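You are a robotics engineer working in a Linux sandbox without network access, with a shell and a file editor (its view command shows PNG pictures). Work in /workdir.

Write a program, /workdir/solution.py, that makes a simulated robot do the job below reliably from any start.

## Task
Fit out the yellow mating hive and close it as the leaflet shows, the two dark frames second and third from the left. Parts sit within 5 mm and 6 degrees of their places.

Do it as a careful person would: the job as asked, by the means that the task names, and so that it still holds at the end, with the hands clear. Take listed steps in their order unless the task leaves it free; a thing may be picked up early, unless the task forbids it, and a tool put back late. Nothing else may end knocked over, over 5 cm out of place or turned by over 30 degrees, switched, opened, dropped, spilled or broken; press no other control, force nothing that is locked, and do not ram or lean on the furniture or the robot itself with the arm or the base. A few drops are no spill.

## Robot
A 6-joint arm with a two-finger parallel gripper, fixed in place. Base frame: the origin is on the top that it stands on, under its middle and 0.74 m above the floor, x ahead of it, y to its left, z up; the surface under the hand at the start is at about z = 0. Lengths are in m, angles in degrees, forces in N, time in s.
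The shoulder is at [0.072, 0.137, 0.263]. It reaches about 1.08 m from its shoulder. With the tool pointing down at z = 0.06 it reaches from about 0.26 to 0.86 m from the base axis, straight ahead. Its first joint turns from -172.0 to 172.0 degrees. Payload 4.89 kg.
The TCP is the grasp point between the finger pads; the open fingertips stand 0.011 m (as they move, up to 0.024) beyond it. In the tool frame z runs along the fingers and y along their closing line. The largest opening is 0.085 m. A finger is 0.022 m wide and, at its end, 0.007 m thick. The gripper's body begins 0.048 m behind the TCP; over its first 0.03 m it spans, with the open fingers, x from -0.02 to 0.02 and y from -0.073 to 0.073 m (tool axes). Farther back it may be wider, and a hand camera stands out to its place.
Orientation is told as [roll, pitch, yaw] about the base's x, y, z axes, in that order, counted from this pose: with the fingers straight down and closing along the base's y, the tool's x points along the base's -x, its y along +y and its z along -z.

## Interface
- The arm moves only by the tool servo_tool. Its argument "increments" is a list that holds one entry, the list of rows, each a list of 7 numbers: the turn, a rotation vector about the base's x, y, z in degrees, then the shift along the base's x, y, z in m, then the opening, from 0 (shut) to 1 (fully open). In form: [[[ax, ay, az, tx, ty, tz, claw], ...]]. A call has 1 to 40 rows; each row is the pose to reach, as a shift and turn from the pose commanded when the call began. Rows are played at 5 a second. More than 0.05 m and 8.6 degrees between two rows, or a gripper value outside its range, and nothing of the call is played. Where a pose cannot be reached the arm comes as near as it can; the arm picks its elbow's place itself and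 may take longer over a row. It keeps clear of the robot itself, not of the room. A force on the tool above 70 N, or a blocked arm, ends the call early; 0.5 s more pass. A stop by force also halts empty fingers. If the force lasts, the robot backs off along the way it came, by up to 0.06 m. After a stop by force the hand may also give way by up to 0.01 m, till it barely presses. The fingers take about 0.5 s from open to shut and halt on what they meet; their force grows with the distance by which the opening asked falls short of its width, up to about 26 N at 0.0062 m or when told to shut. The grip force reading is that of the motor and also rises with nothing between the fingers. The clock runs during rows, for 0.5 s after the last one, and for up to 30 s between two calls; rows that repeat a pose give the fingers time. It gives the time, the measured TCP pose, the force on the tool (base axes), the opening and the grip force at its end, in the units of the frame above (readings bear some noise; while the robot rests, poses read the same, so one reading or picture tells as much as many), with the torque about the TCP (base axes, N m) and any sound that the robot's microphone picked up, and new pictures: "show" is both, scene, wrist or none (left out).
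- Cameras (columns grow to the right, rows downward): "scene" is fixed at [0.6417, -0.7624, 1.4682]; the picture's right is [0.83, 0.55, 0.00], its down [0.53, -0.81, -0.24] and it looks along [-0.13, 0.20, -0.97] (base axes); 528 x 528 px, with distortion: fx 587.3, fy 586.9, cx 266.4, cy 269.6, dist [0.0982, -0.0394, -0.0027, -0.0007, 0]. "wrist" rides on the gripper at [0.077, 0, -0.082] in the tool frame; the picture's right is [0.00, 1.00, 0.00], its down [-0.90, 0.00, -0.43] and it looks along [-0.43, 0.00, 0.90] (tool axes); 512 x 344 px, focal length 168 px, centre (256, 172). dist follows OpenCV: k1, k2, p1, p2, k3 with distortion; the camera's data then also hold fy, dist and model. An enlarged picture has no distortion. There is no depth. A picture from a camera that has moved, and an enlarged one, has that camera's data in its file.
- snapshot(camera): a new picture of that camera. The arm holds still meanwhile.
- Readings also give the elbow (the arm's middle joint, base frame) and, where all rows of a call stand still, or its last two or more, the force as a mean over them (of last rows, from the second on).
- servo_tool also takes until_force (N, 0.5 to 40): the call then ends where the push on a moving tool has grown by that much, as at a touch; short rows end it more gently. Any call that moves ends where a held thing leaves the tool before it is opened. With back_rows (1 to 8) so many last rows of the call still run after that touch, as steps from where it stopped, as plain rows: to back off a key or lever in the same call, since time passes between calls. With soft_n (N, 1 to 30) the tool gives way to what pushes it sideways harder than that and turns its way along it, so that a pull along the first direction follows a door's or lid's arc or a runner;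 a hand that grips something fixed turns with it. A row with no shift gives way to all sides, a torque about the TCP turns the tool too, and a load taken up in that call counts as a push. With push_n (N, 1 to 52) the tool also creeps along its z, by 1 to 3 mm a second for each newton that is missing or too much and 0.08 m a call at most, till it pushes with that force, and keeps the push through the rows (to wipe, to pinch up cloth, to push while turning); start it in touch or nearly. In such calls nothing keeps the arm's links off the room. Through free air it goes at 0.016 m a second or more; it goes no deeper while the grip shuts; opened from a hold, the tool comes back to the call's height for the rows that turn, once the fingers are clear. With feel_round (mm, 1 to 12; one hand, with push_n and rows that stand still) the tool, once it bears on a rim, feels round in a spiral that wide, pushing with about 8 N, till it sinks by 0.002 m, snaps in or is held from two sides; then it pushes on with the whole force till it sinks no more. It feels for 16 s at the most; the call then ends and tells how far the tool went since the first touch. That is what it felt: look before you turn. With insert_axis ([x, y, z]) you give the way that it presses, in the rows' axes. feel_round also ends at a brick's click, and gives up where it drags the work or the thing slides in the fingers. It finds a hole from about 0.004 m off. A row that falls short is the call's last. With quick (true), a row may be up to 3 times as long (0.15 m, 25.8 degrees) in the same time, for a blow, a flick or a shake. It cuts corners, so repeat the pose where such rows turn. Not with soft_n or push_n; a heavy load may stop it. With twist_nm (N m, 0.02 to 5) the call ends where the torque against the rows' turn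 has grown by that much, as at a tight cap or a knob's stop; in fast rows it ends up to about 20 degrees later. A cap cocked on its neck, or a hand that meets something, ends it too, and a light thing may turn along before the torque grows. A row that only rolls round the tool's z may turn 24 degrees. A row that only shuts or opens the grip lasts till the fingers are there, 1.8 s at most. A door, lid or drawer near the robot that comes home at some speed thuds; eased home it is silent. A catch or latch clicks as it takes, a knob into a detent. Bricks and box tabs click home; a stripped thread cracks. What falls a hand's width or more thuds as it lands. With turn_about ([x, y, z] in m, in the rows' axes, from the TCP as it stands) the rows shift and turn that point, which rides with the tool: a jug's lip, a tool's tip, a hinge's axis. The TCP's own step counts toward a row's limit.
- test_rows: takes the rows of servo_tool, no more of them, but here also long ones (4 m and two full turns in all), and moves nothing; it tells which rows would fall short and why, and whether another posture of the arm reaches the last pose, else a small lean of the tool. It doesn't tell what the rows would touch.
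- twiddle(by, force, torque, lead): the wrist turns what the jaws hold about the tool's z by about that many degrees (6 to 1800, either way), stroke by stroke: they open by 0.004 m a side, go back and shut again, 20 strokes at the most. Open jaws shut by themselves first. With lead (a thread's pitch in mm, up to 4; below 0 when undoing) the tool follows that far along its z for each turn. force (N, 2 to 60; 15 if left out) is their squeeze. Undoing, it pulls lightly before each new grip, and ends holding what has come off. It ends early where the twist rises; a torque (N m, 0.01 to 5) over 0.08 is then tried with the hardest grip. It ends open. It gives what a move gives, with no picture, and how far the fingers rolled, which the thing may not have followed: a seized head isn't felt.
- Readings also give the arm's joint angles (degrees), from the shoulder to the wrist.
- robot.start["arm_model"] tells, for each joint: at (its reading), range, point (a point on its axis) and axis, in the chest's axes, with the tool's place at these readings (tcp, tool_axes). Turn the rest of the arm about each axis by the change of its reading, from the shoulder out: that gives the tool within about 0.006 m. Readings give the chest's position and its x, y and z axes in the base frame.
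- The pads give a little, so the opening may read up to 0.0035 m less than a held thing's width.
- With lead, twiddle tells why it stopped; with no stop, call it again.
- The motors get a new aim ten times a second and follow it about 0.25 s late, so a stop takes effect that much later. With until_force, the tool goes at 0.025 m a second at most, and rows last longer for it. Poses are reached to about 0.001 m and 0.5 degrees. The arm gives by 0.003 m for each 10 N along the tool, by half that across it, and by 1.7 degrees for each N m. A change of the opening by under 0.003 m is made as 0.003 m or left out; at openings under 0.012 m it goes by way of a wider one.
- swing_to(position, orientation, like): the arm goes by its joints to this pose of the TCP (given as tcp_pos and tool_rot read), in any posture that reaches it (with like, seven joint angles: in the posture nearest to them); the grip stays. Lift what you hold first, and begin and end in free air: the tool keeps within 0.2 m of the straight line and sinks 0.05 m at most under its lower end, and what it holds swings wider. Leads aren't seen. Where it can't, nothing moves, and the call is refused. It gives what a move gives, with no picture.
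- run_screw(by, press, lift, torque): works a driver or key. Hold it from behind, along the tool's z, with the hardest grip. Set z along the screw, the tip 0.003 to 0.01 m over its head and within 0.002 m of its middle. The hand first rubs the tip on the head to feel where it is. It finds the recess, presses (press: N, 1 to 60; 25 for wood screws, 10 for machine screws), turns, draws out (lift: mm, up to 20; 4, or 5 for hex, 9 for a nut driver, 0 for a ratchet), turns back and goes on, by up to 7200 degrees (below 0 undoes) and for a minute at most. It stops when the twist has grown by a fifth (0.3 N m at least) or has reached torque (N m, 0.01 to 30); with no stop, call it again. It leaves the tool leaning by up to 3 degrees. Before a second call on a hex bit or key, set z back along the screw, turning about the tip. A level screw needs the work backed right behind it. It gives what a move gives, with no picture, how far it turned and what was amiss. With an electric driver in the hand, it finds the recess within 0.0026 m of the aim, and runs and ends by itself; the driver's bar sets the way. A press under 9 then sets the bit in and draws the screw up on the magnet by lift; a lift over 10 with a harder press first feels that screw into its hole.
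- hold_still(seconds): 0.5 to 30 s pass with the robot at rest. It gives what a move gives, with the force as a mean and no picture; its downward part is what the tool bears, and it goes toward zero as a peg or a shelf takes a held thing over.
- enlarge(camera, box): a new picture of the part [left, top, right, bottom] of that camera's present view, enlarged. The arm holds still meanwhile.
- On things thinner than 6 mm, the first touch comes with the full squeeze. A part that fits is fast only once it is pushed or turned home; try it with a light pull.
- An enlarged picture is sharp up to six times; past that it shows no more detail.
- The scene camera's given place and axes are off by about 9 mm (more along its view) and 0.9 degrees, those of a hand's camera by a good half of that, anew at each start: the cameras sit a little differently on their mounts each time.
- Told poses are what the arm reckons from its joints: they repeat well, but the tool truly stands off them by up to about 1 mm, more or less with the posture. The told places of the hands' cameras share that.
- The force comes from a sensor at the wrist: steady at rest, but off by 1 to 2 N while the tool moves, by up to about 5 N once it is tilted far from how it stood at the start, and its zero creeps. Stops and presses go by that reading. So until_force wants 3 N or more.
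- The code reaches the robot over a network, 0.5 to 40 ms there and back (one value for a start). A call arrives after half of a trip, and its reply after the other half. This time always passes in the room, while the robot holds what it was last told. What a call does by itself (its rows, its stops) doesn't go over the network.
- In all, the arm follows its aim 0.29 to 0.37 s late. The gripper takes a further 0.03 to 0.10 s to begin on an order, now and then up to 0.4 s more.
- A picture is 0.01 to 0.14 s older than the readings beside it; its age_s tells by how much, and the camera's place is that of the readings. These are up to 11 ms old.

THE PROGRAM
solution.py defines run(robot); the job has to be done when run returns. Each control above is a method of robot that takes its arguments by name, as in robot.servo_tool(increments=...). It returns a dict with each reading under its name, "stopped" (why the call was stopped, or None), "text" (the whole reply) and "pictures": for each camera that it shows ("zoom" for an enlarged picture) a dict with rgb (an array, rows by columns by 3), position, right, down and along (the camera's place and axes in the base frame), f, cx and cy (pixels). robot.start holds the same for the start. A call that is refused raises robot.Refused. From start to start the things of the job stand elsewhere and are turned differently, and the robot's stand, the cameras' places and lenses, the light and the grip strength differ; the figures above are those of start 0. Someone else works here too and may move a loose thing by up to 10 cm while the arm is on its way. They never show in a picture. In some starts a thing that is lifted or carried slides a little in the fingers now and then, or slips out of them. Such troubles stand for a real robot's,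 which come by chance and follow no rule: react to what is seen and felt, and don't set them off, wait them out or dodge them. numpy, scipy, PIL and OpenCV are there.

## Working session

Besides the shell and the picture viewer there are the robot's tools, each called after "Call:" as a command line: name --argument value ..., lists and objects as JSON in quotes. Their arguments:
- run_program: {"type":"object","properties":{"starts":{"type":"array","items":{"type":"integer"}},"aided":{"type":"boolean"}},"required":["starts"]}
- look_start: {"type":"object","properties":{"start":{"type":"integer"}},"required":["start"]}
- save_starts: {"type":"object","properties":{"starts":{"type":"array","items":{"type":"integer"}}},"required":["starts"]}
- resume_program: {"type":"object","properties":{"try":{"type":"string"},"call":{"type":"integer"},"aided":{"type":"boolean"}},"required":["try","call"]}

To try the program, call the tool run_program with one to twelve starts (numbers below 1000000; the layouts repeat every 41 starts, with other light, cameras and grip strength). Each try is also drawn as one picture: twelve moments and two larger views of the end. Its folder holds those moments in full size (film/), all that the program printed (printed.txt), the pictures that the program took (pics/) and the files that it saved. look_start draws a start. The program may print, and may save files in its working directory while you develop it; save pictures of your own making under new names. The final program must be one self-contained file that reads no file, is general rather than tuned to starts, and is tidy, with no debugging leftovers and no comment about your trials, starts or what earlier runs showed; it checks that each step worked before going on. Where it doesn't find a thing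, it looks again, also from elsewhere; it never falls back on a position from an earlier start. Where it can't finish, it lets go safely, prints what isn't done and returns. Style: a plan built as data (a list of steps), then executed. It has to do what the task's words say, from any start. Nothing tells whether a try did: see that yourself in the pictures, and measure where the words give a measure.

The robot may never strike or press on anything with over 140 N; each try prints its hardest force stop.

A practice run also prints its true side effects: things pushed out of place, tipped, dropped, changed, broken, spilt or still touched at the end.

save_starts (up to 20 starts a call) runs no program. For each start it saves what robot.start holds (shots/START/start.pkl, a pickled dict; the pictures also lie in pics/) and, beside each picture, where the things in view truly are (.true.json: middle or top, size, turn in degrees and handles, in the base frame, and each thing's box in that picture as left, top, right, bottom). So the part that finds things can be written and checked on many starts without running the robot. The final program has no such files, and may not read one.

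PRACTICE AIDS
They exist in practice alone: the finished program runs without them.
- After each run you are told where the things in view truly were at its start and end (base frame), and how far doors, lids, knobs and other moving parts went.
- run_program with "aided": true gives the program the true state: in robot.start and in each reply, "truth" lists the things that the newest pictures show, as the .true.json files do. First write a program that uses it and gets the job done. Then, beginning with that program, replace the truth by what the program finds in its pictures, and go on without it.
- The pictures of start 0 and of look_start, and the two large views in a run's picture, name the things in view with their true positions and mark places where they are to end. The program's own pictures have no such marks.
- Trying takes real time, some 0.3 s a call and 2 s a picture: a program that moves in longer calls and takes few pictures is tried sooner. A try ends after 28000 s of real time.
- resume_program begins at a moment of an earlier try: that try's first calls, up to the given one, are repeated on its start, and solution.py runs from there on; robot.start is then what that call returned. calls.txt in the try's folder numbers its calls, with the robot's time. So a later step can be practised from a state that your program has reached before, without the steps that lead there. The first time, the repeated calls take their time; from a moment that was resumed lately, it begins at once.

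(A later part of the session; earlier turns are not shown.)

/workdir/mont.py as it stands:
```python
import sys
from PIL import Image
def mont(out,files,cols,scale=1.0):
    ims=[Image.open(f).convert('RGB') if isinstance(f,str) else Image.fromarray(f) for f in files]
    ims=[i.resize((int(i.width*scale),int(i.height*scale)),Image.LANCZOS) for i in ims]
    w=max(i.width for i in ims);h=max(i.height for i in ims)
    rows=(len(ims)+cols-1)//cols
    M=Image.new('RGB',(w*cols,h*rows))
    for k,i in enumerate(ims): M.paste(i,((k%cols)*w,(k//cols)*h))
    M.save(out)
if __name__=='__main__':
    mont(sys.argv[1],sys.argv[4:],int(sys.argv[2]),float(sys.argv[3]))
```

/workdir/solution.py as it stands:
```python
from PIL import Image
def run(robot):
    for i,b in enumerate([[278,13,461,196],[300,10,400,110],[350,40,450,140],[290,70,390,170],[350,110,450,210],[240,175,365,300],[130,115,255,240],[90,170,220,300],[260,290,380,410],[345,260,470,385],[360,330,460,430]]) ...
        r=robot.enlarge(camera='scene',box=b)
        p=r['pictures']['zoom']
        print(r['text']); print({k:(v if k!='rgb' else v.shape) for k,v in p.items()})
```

```bash
cd /workdir; python3 - <<'E'
import pickle,json,numpy as np
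for i in range(27):
    d=pickle.load(open(f'shots/{i}/start.pkl','rb'))
    m=d['arm_model']
    T=json.load(open(f'shots/{i}/pics/000_scene.true.json'))['things']
    b=np.array(m['point'][0][:2])+np.array(d['chest position'][:2])
    far={t['name'][:8]:round(float(np.linalg.norm(np.array(t['centre'][:2])-b)),3) for t in T if np.linalg.norm(np.array(t['centre'][:2])-b)>0.85 and 'size' in t}
    w=d['pictures']['wrist']
    print(i,m['point'][0],d['chest position'],np.array(d['chest axes'])[0],m['at'][5],far,np.round(w['position']-np.array(d['tcp_pos']),4),w['along'],w.get('dist'))
    for t in T:
        if 'board' in t['name'] and 'crown' not in t['name']: print('    ',t)
print(open('shots/1/pics/000_wrist.true.json').read()[:600])
E
grep -n "" runs/003_start0/printed.txt | head -8; python3 - <<'E'
import json,glob
ks=set()
for f in glob.glob('/workdir/shots/*/pics/*.true.json'):
    for t in json.load(open(f))['things']: ks.add((t['name'],tuple(t.keys())))
for k in ks: print(k)
E
```

```text
0 [0.06, 0.0, 0.0] [0.0001, 0.0, 0.2631] [1. 0. 0.] 90.0 {'bee cand': 0.957, 'entrance': 0.932, 'feed hol': 0.926} [-0.0761  0.0001  0.0813] [ 4.304e-01  3.000e-04 -9.026e-01] None
1 [0.06, 0.0, 0.0] [-0.0001, -0.0001, 0.2629] [1.e+00 4.e-04 0.e+00] -90.09 {'crown bo': 0.891} [-0.0778  0.0002  0.0811] [ 4.323e-01  1.000e-04 -9.017e-01] None
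2 [0.06, 0.0, 0.0] [-0.0001, 0.0001, 0.263] [1. 0. 0.] 89.99 {'entrance': 0.881, 'crown bo': 0.902} [-0.0769 -0.0009  0.0815] [ 4.297e-01  7.000e-04 -9.030e-01] None
3 [0.06, 0.0, 0.0] [-0.0001, 0.0, 0.2631] [1.e+00 4.e-04 0.e+00] 89.97 {} [-0.0777 -0.0001  0.0814] [ 4.300e-01  1.000e-04 -9.028e-01] None
4 [0.06, 0.0, 0.0] [-0.0001, 0.0001, 0.263] [1. 0. 0.] 90.0 {'crown bo': 0.868} [-0.0763  0.0002  0.0814] [ 0.4324  0.0011 -0.9016] None
     {'name': 'feeder board', 'centre': [0.851, 0.175, 0.027], 'size': [0.3, 0.32, 0.054], 'yaw': 45.0, 'tilt': 0, 'foot_top_z': [0.0, 0.054], 'box': [351, 237, 496, 369]}
5 [0.06, 0.0, 0.0] [0.0, 0.0001, 0.2629] [1. 0. 0.] 90.09 {'crown bo': 0.885, 'feed hol': 0.894} [-0.0776  0.      0.0811] [ 0.4314 -0.002  -0.9022] None
6 [0.06, 0.0, 0.0] [0.0, 0.0, 0.263] [1. 0. 0.] 90.03 {} [-0.0766  0.0008  0.0813] [ 4.316e-01  3.000e-04 -9.020e-01] None
7 [0.06, 0.0, 0.0] [0.0002, 0.0001, 0.2629] [1. 0. 0.] 90.01 {'crown bo': 0.873} [-0.0778  0.0005  0.0814] [ 0.431   0.0015 -0.9024] None
8 [0.06, 0.0, 0.0] [0.0001, -0.0, 0.2628] [1. 0. 0.] 90.0 {'crown bo': 0.883, 'feed hol': 0.976} [-0.0769 -0.0007  0.0811] [ 0.4303  0.001  -0.9028] None
9 [0.06, 0.0, 0.0] [0.0001, -0.0, 0.2631] [1.e+00 4.e-04 0.e+00] 89.97 {'feed hol': 0.86} [-0.0765  0.0004  0.0813] [ 4.281e-01  4.000e-04 -9.037e-01] None
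10 [0.06, 0.0, 0.0] [0.0001, -0.0001, 0.2629] [1. 0. 0.] 90.0 {'crown bo': 0.892, 'feed hol': 0.857} [-0.077   0.0006  0.0813] [ 4.309e-01 -3.000e-04 -9.024e-01] None
     {'name': 'feeder board', 'centre': [0.845, 0.18, 0.027], 'size': [0.3, 0.32, 0.054], 'yaw': 45.0, 'tilt': 0, 'foot_top_z': [0.0, 0.054], 'box': [315, 248, 444, 372]}
11 [0.06, 0.0, 0.0] [0.0, -0.0, 0.2629] [1. 0. 0.] 90.0 {'entrance': 0.86, 'crown bo': 0.861} [-0.0762  0.0003  0.0814] [ 0.4295  0.0012 -0.9031] None
12 [0.06, 0.0, 0.0] [-0.0001, -0.0001, 0.2629] [1.e+00 4.e-04 0.e+00] 89.98 {'feed hol': 0.857} [-0.0762 -0.0003  0.0811] [ 4.312e-01  3.000e-04 -9.023e-01] None
13 [0.06, 0.0, 0.0] [-0.0, 0.0001, 0.263] [1. 0. 0.] 89.99 {'crown bo': 0.959, 'feed hol': 0.916} [-0.0775 -0.0005  0.0812] [ 4.305e-01 -1.000e-04 -9.026e-01] None
     {'name': 'frame board', 'centre': [0.42, -0.239, 0.049], 'size': [0.3, 0.32, 0.098], 'yaw': 46.0, 'tilt': 0, 'foot_top_z': [0.0, 0.098], 'box': [127, 94, 285, 253]}
14 [0.06, 0.0, 0.0] [-0.0, -0.0, 0.263] [1. 0. 0.] 89.99 {'crown bo': 0.861} [-0.0775 -0.0007  0.0813] [ 4.299e-01 -8.000e-04 -9.029e-01] None
15 [0.06, 0.0, 0.0] [0.0001, -0.0, 0.263] [1.e+00 4.e-04 0.e+00] 90.04 {'crown bo': 0.873} [-0.077  -0.0007  0.0814] [ 4.295e-01  1.000e-04 -9.030e-01] None
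     {'name': 'frame board', 'centre': [0.406, -0.208, 0.049], 'size': [0.3, 0.32, 0.098], 'yaw': 47.0, 'tilt': 0, 'foot_top_z': [0.0, 0.098], 'box': [158, 77, 312, 235]}
16 [0.06, 0.0, 0.0] [0.0, 0.0, 0.2629] [1. 0. 0.] 90.01 {'bee cand': 0.856, 'crown bo': 0.881} [-0.0772  0.0006  0.0814] [ 0.4301 -0.0018 -0.9028] None
17 [0.06, 0.0, 0.0] [0.0001, 0.0001, 0.2629] [1. 0. 0.] 90.03 {} [-0.0763 -0.0001  0.0815] [ 4.307e-01 -6.000e-04 -9.026e-01] None
18 [0.06, 0.0, 0.0] [-0.0, -0.0, 0.263] [1. 0. 0.] 89.99 {} [-0.0761 -0.0003  0.0813] [ 0.4309  0.0011 -0.9025] None
19 [0.06, 0.0, 0.0] [0.0, -0.0, 0.263] [1. 0. 0.] 90.08 {} [-0.0777 -0.0002  0.081 ] [ 0.431  -0.002  -0.9024] None
20 [0.06, 0.0, 0.0] [-0.0001, 0.0, 0.263] [1. 0. 0.] 90.05 {'crown bo': 0.867} [-0.0762 -0.0007  0.0813] [ 0.4306 -0.0013 -0.9025] None
21 [0.06, 0.0, 0.0] [0.0, -0.0, 0.2631] [1. 0. 0.] 89.95 {} [-0.0774 -0.0004  0.0813] [ 4.290e-01  9.000e-04 -9.033e-01] None
22 [0.06, 0.0, 0.0] [-0.0001, -0.0, 0.2629] [1. 0. 0.] 90.0 {} [-0.076  -0.0002  0.0809] [ 4.303e-01 -2.000e-04 -9.027e-01] None
23 [0.06, 0.0, 0.0] [0.0, 0.0001, 0.2629] [1. 0. 0.] 89.97 {'entrance': 0.855, 'crown bo': 0.859, 'feed hol': 0.932} [-0.0763 -0.0004  0.0813] [ 4.295e-01  1.000e-04 -9.031e-01] None
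24 [0.06, 0.0, 0.0] [0.0001, 0.0001, 0.263] [1.e+00 4.e-04 0.e+00] 89.96 {'crown bo': 0.876, 'feed hol': 0.871} [-0.077   0.0003  0.0814] [ 4.320e-01  7.000e-04 -9.019e-01] None
25 [0.06, 0.0, 0.0] [0.0, 0.0001, 0.2629] [1.e+00 4.e-04 0.e+00] 89.99 {'crown bo': 0.861, 'feed hol': 0.942} [-0.0766  0.0004  0.0813] [ 4.312e-01  1.000e-04 -9.023e-01] None
26 [0.06, 0.0, 0.0] [-0.0, -0.0001, 0.2631] [1. 0. 0.] 89.98 {'entrance': 0.864, 'crown bo': 0.856} [-0.0772  0.0004  0.0815] [ 4.286e-01  7.000e-04 -9.035e-01] None
{"time_s": 0.0, "things": [{"name": "mating hive body", "centre": [0.592, -0.002, 0.059], "size": [0.25, 0.162, 0.118], "yaw": -82.0, "tilt": 0, "foot_top_z": [0.0, 0.119], "box": [34, 130, 180, 215]}, {"name": "pale wax frame", "centre": [0.251, -0.289, 0.06], "size": [0.016, 0.12, 0.088], "yaw": 47.0, "tilt": 0, "foot_top_z": [0.016, 0.104]}, {"name": "dark comb frame", "centre": [0.374, -0.158, 0.06], "size": [0.016, 0.12, 0.088], "yaw": 47.0, "tilt": 0, "foot_top_z": [0.016, 0.104], "box": [4, 53, 34, 69]}, {"name": "dark comb frame", "centre": [0.282, -0.256, 0.06], "size": [0.016, 0.12, 
1:2.92 times; it has an f, cx and cy of its own
2:{'position': array([ 0.6417, -0.7624,  1.4682]), 'right': array([0.8343, 0.5513, 0.    ]), 'down': array([ 0.5348, -0.8094, -0.2425]), 'along': array([-0.1337,  0.2024, -0.9701]), 'f': 1713.3, 'cx': -33.5, 'cy': 737.0, 'age_s': 0.031, 'rgb': (528, 528, 3)}
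3:5.34 times; it has an f, cx and cy of its own
4:{'position': array([ 0.6417, -0.7624,  1.4682]), 'right': array([0.8343, 0.5513, 0.    ]), 'down': array([ 0.5348, -0.8094, -0.2425]), 'along': array([-0.1337,  0.2024, -0.9701]), 'f': 3134.8, 'cx': -176.5, 'cy': 1363.6, 'age_s': 0.047, 'rgb': (528, 528, 3)}
5:5.34 times; it has an f, cx and cy of its own
6:{'position': array([ 0.6417, -0.7624,  1.4682]), 'right': array([0.8343, 0.5513, 0.    ]), 'down': array([ 0.5348, -0.8094, -0.2425]), 'along': array([-0.1337,  0.2024, -0.9701]), 'f': 3134.8, 'cx': -439.0, 'cy': 1207.0, 'age_s': 0.031, 'rgb': (528, 528, 3)}
7:5.32 times; it has an f, cx and cy of its own
8:{'position': array([ 0.6417, -0.7624,  1.4682]), 'right': array([0.8343, 0.5513, 0.    ]), 'down': array([ 0.5348, -0.8094, -0.2425]), 'along': array([-0.1337,  0.2024, -0.9701]), 'f': 3122.0, 'cx': -124.4, 'cy': 1050.5, 'age_s': 0.037, 'rgb': (528, 528, 3)}
('bee candy block', ('name', 'centre', 'size', 'yaw', 'tilt', 'foot_top_z', 'box'))
('mating hive body', ('name', 'centre', 'size', 'yaw', 'tilt', 'foot_top_z', 'box'))
('pale wax frame', ('name', 'centre', 'size', 'yaw', 'tilt', 'foot_top_z'))
('feed hole cork', ('name', 'centre', 'size', 'yaw', 'tilt', 'foot_top_z'))
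('queen cage', ('name', 'centre', 'size', 'yaw', 'tilt', 'foot_top_z', 'box'))
('dark comb frame', ('name', 'centre', 'size', 'yaw', 'tilt', 'foot_top_z', 'box'))
('entrance slide', ('name', 'centre', 'size', 'yaw', 'tilt', 'foot_top_z', 'box'))
('blue t-shirt', ('name', 'centre', 'corners', 'top_z', 'own_corners', 'lies_open', 'neck', 'box'))
('bee candy block', ('name', 'centre', 'size', 'yaw', 'tilt', 'foot_top_z'))
('frame board', ('name', 'centre', 'size', 'yaw', 'tilt', 'foot_top_z', 'box'))
('hive roof', ('name', 'centre', 'size', 'yaw', 'tilt', 'foot_top_z', 'box'))
('mating hive leaflet', ('name', 'centre', 'size', 'yaw', 'tilt', 'foot_top_z', 'box'))
('queen excluder', ('name', 'centre', 'size', 'yaw', 'tilt', 'foot_top_z', 'box'))
('queen cage', ('name', 'centre', 'size', 'yaw', 'tilt', 'foot_top_z'))
('dark comb frame', ('name', 'centre', 'size', 'yaw', 'tilt', 'foot_top_z'))
('entrance slide', ('name', 'centre', 'size', 'yaw', 'tilt', 'foot_top_z'))
('crown board', ('name', 'centre', 'size', 'yaw', 'tilt', 'foot_top_z', 'box'))
('hive feeder', ('name', 'centre', 'size', 'yaw', 'tilt', 'foot_top_z', 'box'))
('hive roof', ('name', 'centre', 'size', 'yaw', 'tilt', 'foot_top_z'))
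('queen excluder', ('name', 'centre', 'size', 'yaw', 'tilt', 'foot_top_z'))
('pale wax frame', ('name', 'centre', 'size', 'yaw', 'tilt', 'foot_top_z', 'box'))
('feeder board', ('name', 'centre', 'size', 'yaw', 'tilt', 'foot_top_z', 'box'))
('feed hole cork', ('name', 'centre', 'size', 'yaw', 'tilt', 'foot_top_z', 'box'))
```

```bash
cd /workdir; mkdir -p exp; cat > exp/base.py <<'E'
import numpy as np, pickle
from scipy.spatial.transform import Rotation as Rot
R0=np.diag([-1.,1,-1])
def rpy2R(r): return Rot.from_euler('xyz',r,degrees=True).as_matrix()@R0
def R2rpy(R): return Rot.from_matrix(R@R0).as_euler('xyz',degrees=True)
class Arm:
    def __init__(s,robot):
        s.r=robot; s.last=robot.start; s.log=[]; s.claw=1.0; s.truth={}
        s.sync()
    def sync(s):
        s.p=np.array(s.last['tcp_pos'],float); s.R=rpy2R(s.last['tool_rot'])
    def move(s,p,R,claw=None,step=0.04,ang=8,hold=2,**k):
        if claw is None: claw=s.claw
        s.claw=claw
        p=np.array(p,float); d=p-s.p; w=Rot.from_matrix(R@s.R.T).as_rotvec(degrees=True)
        n=int(max(np.linalg.norm(d)/step,np.linalg.norm(w)/ang))+1
        rows=[[*(w*i/n),*(d*i/n),claw] for i in range(1,n+1)]
        rows+=[rows[-1]]*hold
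        s.last=s.r.servo_tool(increments=[[[float(x) for x in r] for r in rows]],**k)
        s.p,s.R=p,R
        if s.last['stopped']: print('STOP',s.last['stopped']); s.sync()
        e=np.array(s.last['tcp_pos'])-p
        if np.linalg.norm(e)>0.002: print('off',e,s.last['text']); s.sync()
        return s.last
    def look(s,target,yaw,pitch,dist):
        R=rpy2R([0,pitch,yaw])
        cam=np.array(target)-R@np.array([-0.43,0,0.903])*dist
        s.move(cam-R@np.array([0.077,0,-0.082]),R)
    def pic(s,tag,zoom=1,at=None):
        if zoom==1: r=s.r.snapshot(camera='wrist'); p=r['pictures']['wrist']
        else:
            u,v=(256,172) if at is None else at
            w,h=256/zoom,172/zoom
            r=s.r.enlarge(camera='wrist',box=[int(u-w),int(v-h),int(u+w),int(v+h)]); p=r['pictures']['zoom']
        s.log.append(dict(tag=tag,pic=p,tcp=s.last['tcp_pos'],rot=s.last['tool_rot'],q=s.last['joint angles'],truth=r.get('truth'),width=s.last['grip_width']))
        return p
    def save(s): pickle.dump(s.log,open('log.pkl','wb'))
E
cat > exp/e1.py <<'E'
def run(robot):
    A=Arm(robot)
    print(robot.start['truth'][:2])
    T={t['name']:t for t in robot.start['truth']}
    A.move([0.5,-0.2,0.4],rpy2R([0,0,0]))
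    print(A.last['text']); print(A.last.keys())
    h=np.array([0.478,-0.341,0.09])
    for yaw,pitch in [(0,0),(0,25),(90,10),(90,-15),(-90,10),(-160,10)]:
        A.look(h,yaw,pitch,0.28); A.pic('hive',1); A.pic('hive',2.5); print(A.last['joint angles'])
    A.look([0.45,-0.41,0.05],90,-20,0.22); A.pic('gate',4)
    A.look([0.45,-0.41,0.05],90,10,0.22); A.pic('gate',4)
    A.move(A.p+[0,0,0.1],A.R)
    A.look([0.45,-0.41,0.06],0,25,0.25); A.pic('gate',5)
    A.look([0.45,-0.41,0.06],0,0,0.25); A.pic('gate',5)
    A.move([0.5,-0.3,0.35],rpy2R([0,0,0]))
    for yaw,pitch in [(0,0),(0,20),(70,0),(-70,0)]:
        A.look([0.75,-0.35,0.05],yaw,pitch,0.3); A.pic('parts',1); A.pic('parts',2.5); print(A.last['joint angles'])
    A.save()
E
cat exp/base.py exp/e1.py > solution.py
```

```text
(no output)
```

Call:
run_program --starts '[8]' --aided true

```text
start 8: the program ran to its end; ended at 37 s after 41 calls; force stops 0; side effects: none; picture: runs/004_start8/film.png
truly, at the start (base frame, m): mating hive body middle [0.478, -0.341, 0.059], turned 0.0 degrees; pale wax frame middle [0.033, -0.33, 0.06], turned 0.0 degrees; dark comb frame middle [0.213, -0.33, 0.06], turned 0.0 degrees; dark comb frame middle [0.078, -0.33, 0.06], turned 0.0 degrees; pale wax frame middle [0.168, -0.33, 0.06], turned 0.0 degrees; pale wax frame middle [0.258, -0.33, 0.06], turned 0.0 degrees; bee candy block middle [0.753, -0.422, 0.053], turned -172.0 degrees; bee candy block middle [0.754, -0.301, 0.053], turned 34.0 degrees; entrance slide middle [0.796, -0.379, 0.024], turned -9.0 degrees; hive feeder middle [0.67, -0.369, 0.056], turned 161.0 degrees; queen excluder middle [0.123, -0.33, 0.057], turned 0.0 degrees; crown board middle [0.775, -0.518,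 0.019], turned 0.0 degrees; queen cage middle [0.81, -0.3, 0.039], turned 0.0 degrees; feed hole cork middle [0.974, -0.343, 0.011], turned -54.0 degrees; hive roof middle [0.239, -0.511, 0.039], turned 1.0 degrees; mating hive leaflet middle [0.414, 0.042, 0.133], turned 1.0 degrees
truly, at the end (base frame, m): mating hive body middle [0.478, -0.341, 0.059], turned 0.0 degrees; pale wax frame middle [0.033, -0.33, 0.06], turned 0.0 degrees; dark comb frame middle [0.213, -0.33, 0.06], turned 0.0 degrees; dark comb frame middle [0.078, -0.33, 0.06], turned 0.0 degrees; pale wax frame middle [0.168, -0.33, 0.06], turned 0.0 degrees; pale wax frame middle [0.258, -0.33, 0.06], turned 0.0 degrees; bee candy block middle [0.753, -0.422, 0.053], turned -172.0 degrees; bee candy block middle [0.754, -0.301, 0.053], turned 34.0 degrees; entrance slide middle [0.796, -0.379, 0.024], turned -9.0 degrees; hive feeder middle [0.67, -0.369, 0.056], turned 161.0 degrees; queen excluder middle [0.123, -0.33, 0.057], turned 0.0 degrees; crown board middle [0.775, -0.518, 0.019], turned 0.0 degrees; queen cage middle [0.81, -0.3, 0.039], turned 0.0 degrees; feed hole cork middle [0.974, -0.343, 0.011], turned -54.0 degrees; hive roof middle [0.239, -0.511, 0.039], turned 1.0 degrees; feeder board middle [0.775, -0.42, 0.027], turned 0.0 degrees
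7
tcp_pos: [0.4558, -0.4329, 0.2837]
tool_rot: [-7.2, -12.4, 121.3]
ft_force: [0.5, 0.3, 0.8]
torque: [-0.05, 0.08, 0.03]
grip_width: 0.0853
grasp_force: 0.1
joint angles: [-63.4, 20.4, 0.0, 87.6, 95.0, 83.8, 175.4]
elbow: [0.132, -0.1291, 0.661]
out of reach, approached as far as the arm can: row 1 (row 1: joint 6 at its end (1 is at the shoulder); short by 0.01 m and 7.0 degrees)
joints allow a turn about the tool's z of: [0.0, -350.0]
chest position: [0.0001, -0.0, 0.2628]
chest axes: [[1.0, 0.0, 0.0], [0.0, 1.0, 0.0], [0.0, 0.0, 1.0]]
off [-0.242  -0.0828  0.0448] time: 29.5
tcp_pos: [0.456, -0.4328, 0.2837]
tool_rot: [-7.2, -12.4, 121.3]
ft_force: [0.5, 0.8, 0.8]
torque: [-0.13, 0.08, 0.03]
grip_width: 0.0853
grasp_force: 0.0
joint angles: [-63.4, 20.4, 0.0, 87.6, 95.0, 83.8, 175.4]
elbow: [0.1331, -0.1289, 0.661]
out of reach, approached as far as the arm can: row 1 (row 1: joint 6 at its end (1 is at the shoulder); short by 0.016 m and 7.0 degrees)
joints allow a turn about the tool's z of: [0.0, -350.0]
chest position: [0.0001, -0.0, 0.2628]
chest axes: [[1.0, 0.0, 0.0], [0.0, 1.0, 0.0], [0.0, 0.0, 1.0]]
[-63.4, 20.4, 0.0, 87.6, 95.0, 83.8, 175.4]
off [-0.30974359 -0.0828      0.03840702] time: 30.4
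tcp_pos: [0.456, -0.4328, 0.2837]
tool_rot: [-7.2, -12.4, 121.3]
ft_force: [0.4, 0.8, 0.9]
torque: [-0.13, 0.07, 0.02]
grip_width: 0.0853
grasp_force: 0.1
joint angles: [-63.4, 20.4, 0.0, 87.6, 95.0, 83.8, 175.4]
elbow: [0.1331, -0.1289, 0.661]
out of reach, approached as far as the arm can: row 1 (row 1: joint 6 at its end (1 is at the shoulder); short by 0.02 m and 8.0 degrees)
joints allow a turn about the tool's z of: [0.0, -350.0]
chest position: [0.0001, -0.0, 0.2628]
chest axes: [[1.0, 0.0, 0.0], [0.0, 1.0, 0.0], [0.0, 0.0, 1.0]]
[-63.4, 20.4, 0.0, 87.6, 95.0, 83.8, 175.4]
off [-0.27411495 -0.03413598  0.044     ] time: 31.3
tcp_pos: [0.4581, -0.433, 0.2829]
tool_rot: [-7.4, -12.0, 121.3]
ft_force: [-0.1, 0.5, 0.8]
torque: [-0.1, -0.01, 0.01]
grip_width: 0.0853
grasp_force: 0.1
joint angles: [-63.3, 20.4, 0.0, 87.8, 95.7, 83.6, 175.4]
elbow: [0.1331, -0.1289, 0.661]
out of reach, approached as far as the arm can: row 1 (row 1: joint 6 at its end (1 is at the shoulder); short by 0.034 m and 7.0 degrees)
joints allow a turn about the tool's z of: [0.0, -350.0]
chest position: [0.0001, -0.0, 0.2628]
chest axes: [[1.0, 0.0, 0.0], [0.0, 1.0, 0.0], [0.0, 0.0, 1.0]]
[-63.3, 20.4, 0.0, 87.8, 95.7, 83.6, 175.4]
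[-34.6, 36.4, 0.0, 72.1, 108.6, 90.3, 35.3]
```

```bash
cd /workdir; ls runs; cat runs/*_start8/printed.txt | cut -c1-400 | head -60; ls runs/*_start8
```

```text
003_start0
004_start8
[{'name': 'mating hive body', 'centre': [0.478, -0.341, 0.059], 'size': [0.25, 0.162, 0.118], 'yaw': 0.0, 'tilt': 0, 'foot_top_z': [0.0, 0.119]}, {'name': 'pale wax frame', 'centre': [0.033, -0.33, 0.06], 'size': [0.016, 0.12, 0.088], 'yaw': 0.0, 'tilt': 0, 'foot_top_z': [0.016, 0.104]}]
time: 2.8
tcp_pos: [0.5, -0.2001, 0.4]
tool_rot: [0.0, 0.0, 0.0]
ft_force: [0.3, 0.8, 0.3]
mean force: [-0.09, 0.18, 0.39]
torque: [-0.1, 0.06, -0.01]
grip_width: 0.0853
grasp_force: 0.1
joint angles: [-40.6, -3.4, 0.0, 100.0, 96.6, 90.0, -40.6]
elbow: [0.046, 0.022, 0.687]
joints allow a turn about the tool's z of: [210.0, -130.0]
the upper arm leant on something, up to 9 N
chest position: [0.0001, -0.0, 0.2628]
chest axes: [[1.0, 0.0, 0.0], [0.0, 1.0, 0.0], [0.0, 0.0, 1.0]]
dict_keys(['stopped', 'text', 'time', 'tcp_pos', 'tool_rot', 'ft_force', 'mean force', 'torque', 'grip_width', 'grasp_force', 'joint angles', 'elbow', "joints allow a turn about the tool's z of", 'the upper arm leant on something, up to 9 N', 'chest position', 'chest axes', 'truth', 'pictures'])
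[-57.7, 5.7, 0.0, 112.2, 117.9, 90.0, -57.7]
[-43.6, 24.2, 0.0, 86.2, 91.6, 106.9, -40.7]
[-51.7, 8.6, 0.0, 110.7, 127.1, 96.1, -142.0]
[-61.6, 23.7, 0.0, 89.1, 99.5, 82.8, -152.4]
[-55.5, 11.5, 0.0, 102.8, 106.2, 84.2, 34.2]
[-56.7, 8.3, 0.0, 109.5, 119.9, 80.3, 103.4]
off [0.009      0.03443866 0.03039501] time: 23.8
tcp_pos: [0.459, -0.432, 0.184]
tool_rot: [-6.6, -12.7, 121.6]
ft_force: [0.2, 0.4, 0.6]
torque: [-0.05, 0.06, 0.0]
grip_width: 0.0853
grasp_force: 0.0
joint angles: [-62.8, 26.3, 0.0, 94.8, 107.9, 84.4, 175.7]
elbow: [0.152, -0.1639, 0.644]
out of reach, approached as far as the arm can: row 12 (row 12: joint 6 at its end (1 is at the shoulder); short by 0.012 m and 9.0 degrees)
joints allow a turn about the tool's z of: [0.0, -350.0]
chest position: [0.0001, -0.0, 0.2628]
chest axes: [[1.0, 0.0, 0.0], [0.0, 1.0, 0.0], [0.0, 0.0, 1.0]]
off [ 0.0085     -0.02562518  0.01615612] time: 24.6
tcp_pos: [0.4585, -0.4327, 0.1841]
tool_rot: [-6.8, -12.2, 121.7]
ft_force: [0.5, 0.1, 0.8]
torque: [-0.03, 0.09, 0.02]
grip_width: 0.0853
grasp_force: 0.1
joint angles: [-63.0, 26.1, 0.0, 95.2, 108.6, 84.2, 175.4]
elbow: [0.151, -0.163, 0.6449]
out of reach, approached as far as the arm can: row 1 (row 1: joint 6 at its end (1 is at the shoulder); short by 0.006 m and 8.0 degrees)
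joints allow a turn about the tool's z of: [0.0, -350.0]
chest position: [0.0001, -0.0, 0.2628]
chest axes: [[1.0, 0.0, 0.0], [0.0, 1.0, 0.0], [0.0, 0.0, 1.0]]
off [-0.02570899 -0.0225      0.0805284 ] time: 27.1
tcp_pos: [0.4574, -0.4325, 0.2837]
tool_rot: [-6.8, -12.2, 121.7]
ft_force: [0.1, 0.6, 0.5]
torque: [-0.08, 0.01, 0.0]
grip_width: 0.0853
grasp_force: 0.0
joint angles: [-63.0, 20.4, 0.0, 87.5, 95.2, 84.3, 175.4]
elbow: [0.1329, -0.129, 0.661]
out of reach, approached as far as the arm can: row 1 (row 1: joint 6 at its end (1 is at the shoulder); short by 0.006 m and 8.0 degrees)
joints allow a turn about the tool's z of: [0.0, -350.0]
chest position: [0.0001, -0.0, 0.2628]
calls.txt
film
film.png
log.pkl
pics
printed.txt
solution.py
```

```bash
cd /workdir; ls runs/004_start8/film; python3 - <<'E'
from PIL import Image
from mont import mont
import glob,numpy as np,pickle
fs=sorted(glob.glob('runs/004_start8/film/*'))
print(Image.open(fs[0]).size)
mont('tmp/a.png',[fs[0],fs[1],fs[2],fs[3],fs[6],fs[11]],3,1)
L=pickle.load(open('runs/004_start8/log.pkl','rb'))
for i,l in enumerate(L):
    print(i,l['tag'],l['pic']['f'],l['pic']['rgb'].shape,l['rot'],[(t['centre'],t['yaw'],t['tilt']) for t in l['truth'] if 'leaf' in t['name']])
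E
grep -c leant runs/004_start8/printed.txt; cat runs/004_start8/calls.txt | head -5
```

```text
00_0s.png
01_5s.png
02_5s.png
03_10s.png
04_18s.png
05_18s.png
06_24s.png
07_24s.png
08_30s.png
09_37s.png
10_37s.png
11_37s.png
(640, 400)
0 hive 168.2 (344, 512, 3) [0.0, 0.0, 0.0] []
1 hive 420.0 (344, 512, 3) [0.0, 0.0, 0.0] []
2 hive 168.2 (344, 512, 3) [0.0, 25.1, 0.0] []
3 hive 420.0 (344, 512, 3) [0.0, 25.1, 0.0] []
4 hive 168.2 (344, 512, 3) [0.0, 9.9, 89.9] []
5 hive 420.0 (344, 512, 3) [0.0, 9.9, 89.9] []
6 hive 168.2 (344, 512, 3) [-0.1, -15.1, 90.0] []
7 hive 420.0 (344, 512, 3) [-0.1, -15.1, 90.0] []
8 hive 168.2 (344, 512, 3) [0.2, 9.9, -90.1] [([0.474, 0.016, 0.133], 2.0, 0)]
9 hive 420.0 (344, 512, 3) [0.2, 9.9, -90.1] [([0.474, 0.016, 0.133], 2.0, 0)]
10 hive 168.2 (344, 512, 3) [-0.2, 9.9, -159.9] [([0.474, 0.016, 0.133], 2.0, 0)]
11 hive 420.0 (344, 512, 3) [-0.2, 9.9, -159.9] [([0.474, 0.016, 0.133], 2.0, 0)]
12 gate 672.7 (344, 512, 3) [-6.6, -12.7, 121.6] []
13 gate 672.7 (344, 512, 3) [-6.8, -12.2, 121.7] []
14 gate 836.0 (344, 512, 3) [-6.8, -12.2, 121.7] []
15 gate 836.0 (344, 512, 3) [-6.8, -12.2, 121.7] []
16 parts 168.2 (344, 512, 3) [-7.2, -12.4, 121.3] []
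17 parts 420.0 (344, 512, 3) [-7.2, -12.4, 121.3] []
18 parts 168.2 (344, 512, 3) [-7.2, -12.4, 121.3] []
19 parts 420.0 (344, 512, 3) [-7.2, -12.4, 121.3] []
20 parts 168.2 (344, 512, 3) [-7.4, -12.0, 121.3] []
21 parts 420.0 (344, 512, 3) [-7.4, -12.0, 121.3] []
22 parts 168.2 (344, 512, 3) [-0.2, -0.2, -69.9] []
23 parts 420.0 (344, 512, 3) [-0.2, -0.2, -69.9] []
2
1 2.8 s servo_tool
2 5.0 s servo_tool
3 5.1 s snapshot
4 5.1 s enlarge
5 6.9 s servo_tool
```

View /workdir/tmp/a.png

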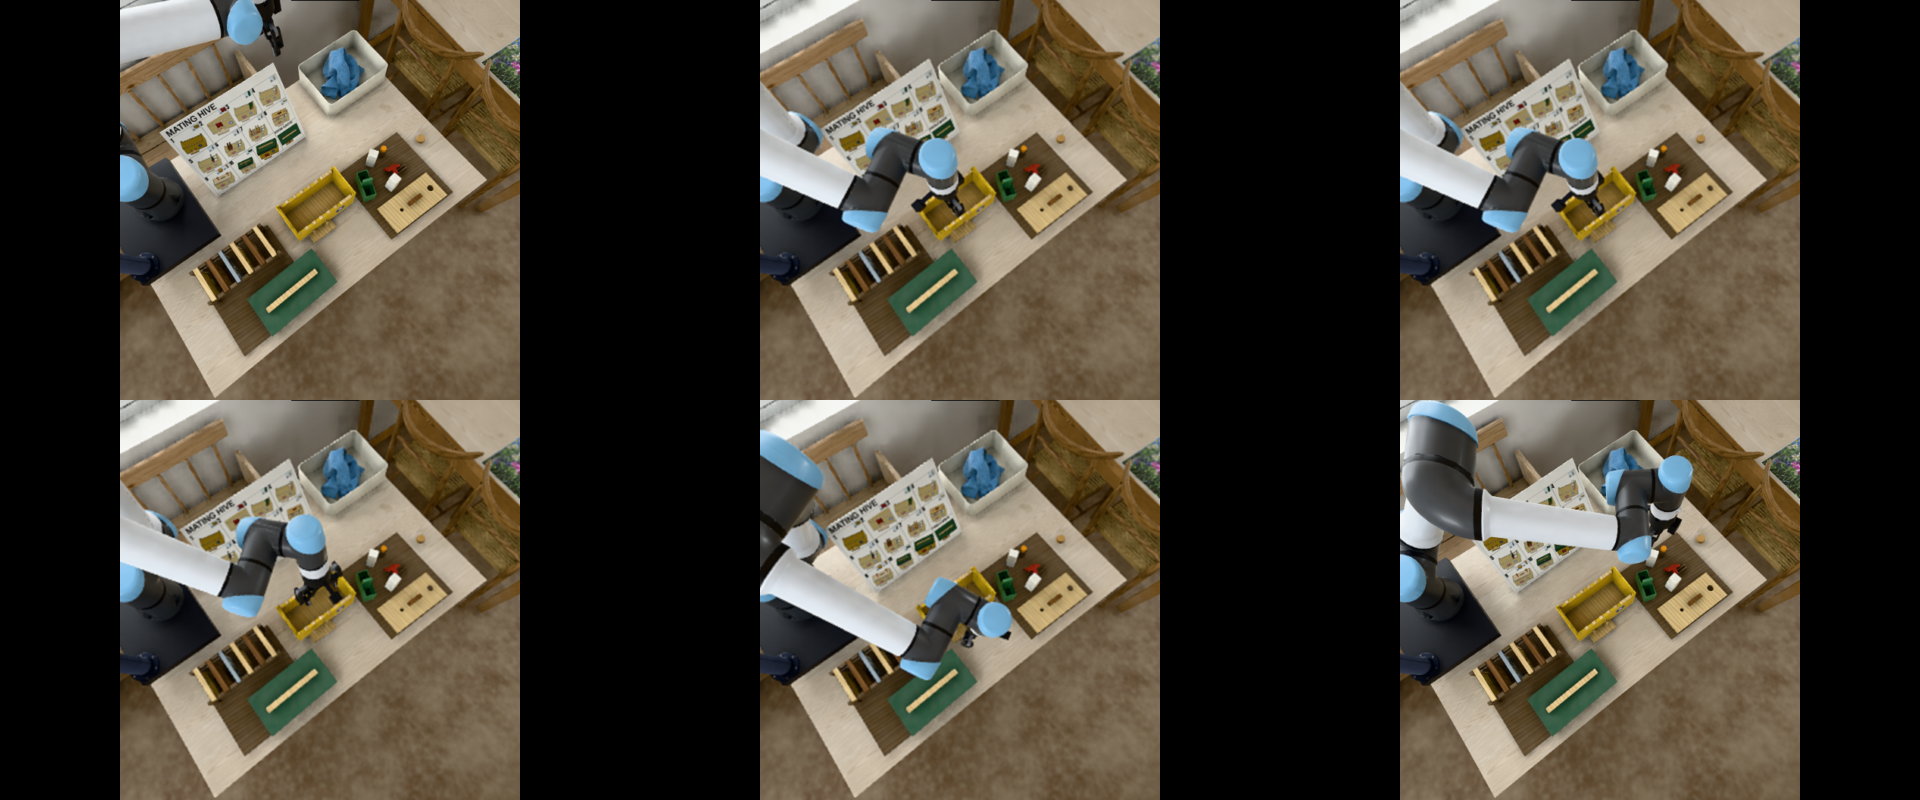

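```bash
cd /workdir; cat > exp/e2.py <<'E'
def run(robot):
    A=Arm(robot)
    def leaf(r):
        return [(t['centre'],t['yaw'],t['tilt']) for t in r.get('truth',[]) if 'leaf' in t['name']]
    print('start',A.last['joint angles'],leaf(robot.start))
    def at(az,r=0.5,z=0.45): return np.array([0.06+r*np.cos(np.radians(az)),r*np.sin(np.radians(az)),z])
    az0=np.degrees(np.arctan2(A.p[1],A.p[0]-0.06))
    A.move(at(az0),rpy2R([0,0,az0/2]))
    seq=list(np.arange(az0,-56,-6))+list(np.arange(-50,36,6)) if az0>0 else list(np.arange(az0,36,6))+list(np.arange(30,-56,-6))
    for az in seq:
        r=A.move(at(az),rpy2R([0,0,az/2]),step=0.015,hold=0)
        m=[k for k in r if 'leant' in k or 'arm' in k]
        if m: print(round(az),r['joint angles'][:2],m)
    A.move(at(-10),rpy2R([0,0,-10]))
    A.move(at(-10),rpy2R([0,0,100]))
    r=robot.snapshot(camera='wrist'); print('end',leaf(r))
    r=robot.snapshot(camera='scene'); print('end',leaf(r))
E
cat exp/base.py exp/e2.py > solution.py; python3 - <<'E'
import json,numpy as np,pickle
for i in range(27):
    for c in ['scene','wrist']:
        T=[t for t in json.load(open(f'shots/{i}/pics/000_{c}.true.json'))['things'] if 'leaf' in t['name']]
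        if T: break
    if not T: print(i,'?'); continue
    t=T[0]; a=np.radians(t['yaw']); u=np.array([np.cos(a),np.sin(a)]); v=np.array([-u[1],u[0]])
    c=np.array(t['centre'][:2])-0.21*u+0.04*v-[0.06,0]
    d=pickle.load(open(f'shots/{i}/start.pkl','rb'))
    print(i,t['centre'],t['yaw'],'r %.3f az %.0f'%(np.linalg.norm(c),np.degrees(np.arctan2(c[1],c[0]))),'housing az',d['joint angles'][0]+90)
E
```

```text
0 [0.421, 0.024, 0.133] -12.0 r 0.196 az 33 housing az 84.9
1 [0.295, 0.257, 0.133] 49.0 r 0.142 az 62 housing az 117.7
2 [0.305, 0.262, 0.133] 39.0 r 0.171 az 71 housing az 118.8
3 [0.299, 0.295, 0.133] 44.0 r 0.188 az 71 housing az 113.9
4 ?
5 [0.3, 0.345, 0.133] 46.0 r 0.231 az 74 housing az 117.6
6 [0.344, 0.315, 0.133] 39.0 r 0.234 az 66 housing az 99.2
7 [0.308, 0.349, 0.133] 53.0 r 0.224 az 66 housing az 99.8
8 [0.414, 0.042, 0.133] 1.0 r 0.163 az 29 housing az 86.0
9 [0.304, 0.282, 0.133] 41.0 r 0.184 az 71 housing az 111.5
10 ?
11 [0.306, 0.291, 0.133] 44.0 r 0.186 az 69 housing az 117.2
12 [0.346, 0.309, 0.133] 40.0 r 0.228 az 64 housing az 115.0
13 ?
14 [0.325, 0.274, 0.133] 36.0 r 0.196 az 69 housing az 96.7
15 ?
16 [0.297, 0.359, 0.133] 42.0 r 0.254 az 78 housing az 103.7
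17 [0.312, 0.271, 0.133] 36.0 r 0.189 az 72 housing az 120.7
18 [0.271, 0.237, 0.133] 56.0 r 0.104 az 55 housing az 121.2
19 [0.319, 0.3, 0.133] 43.0 r 0.202 az 67 housing az 109.7
20 [0.287, 0.249, 0.133] 52.0 r 0.127 az 59 housing az 123.3
21 [0.289, 0.265, 0.133] 52.0 r 0.142 az 61 housing az 105.4
22 ?
23 [0.318, 0.297, 0.133] 39.0 r 0.208 az 70 housing az 104.3
24 ?
25 [0.335, 0.287, 0.133] 52.0 r 0.185 az 52 housing az 85.8
26 [0.304, 0.287, 0.133] 38.0 r 0.197 az 74 housing az 99.8
```

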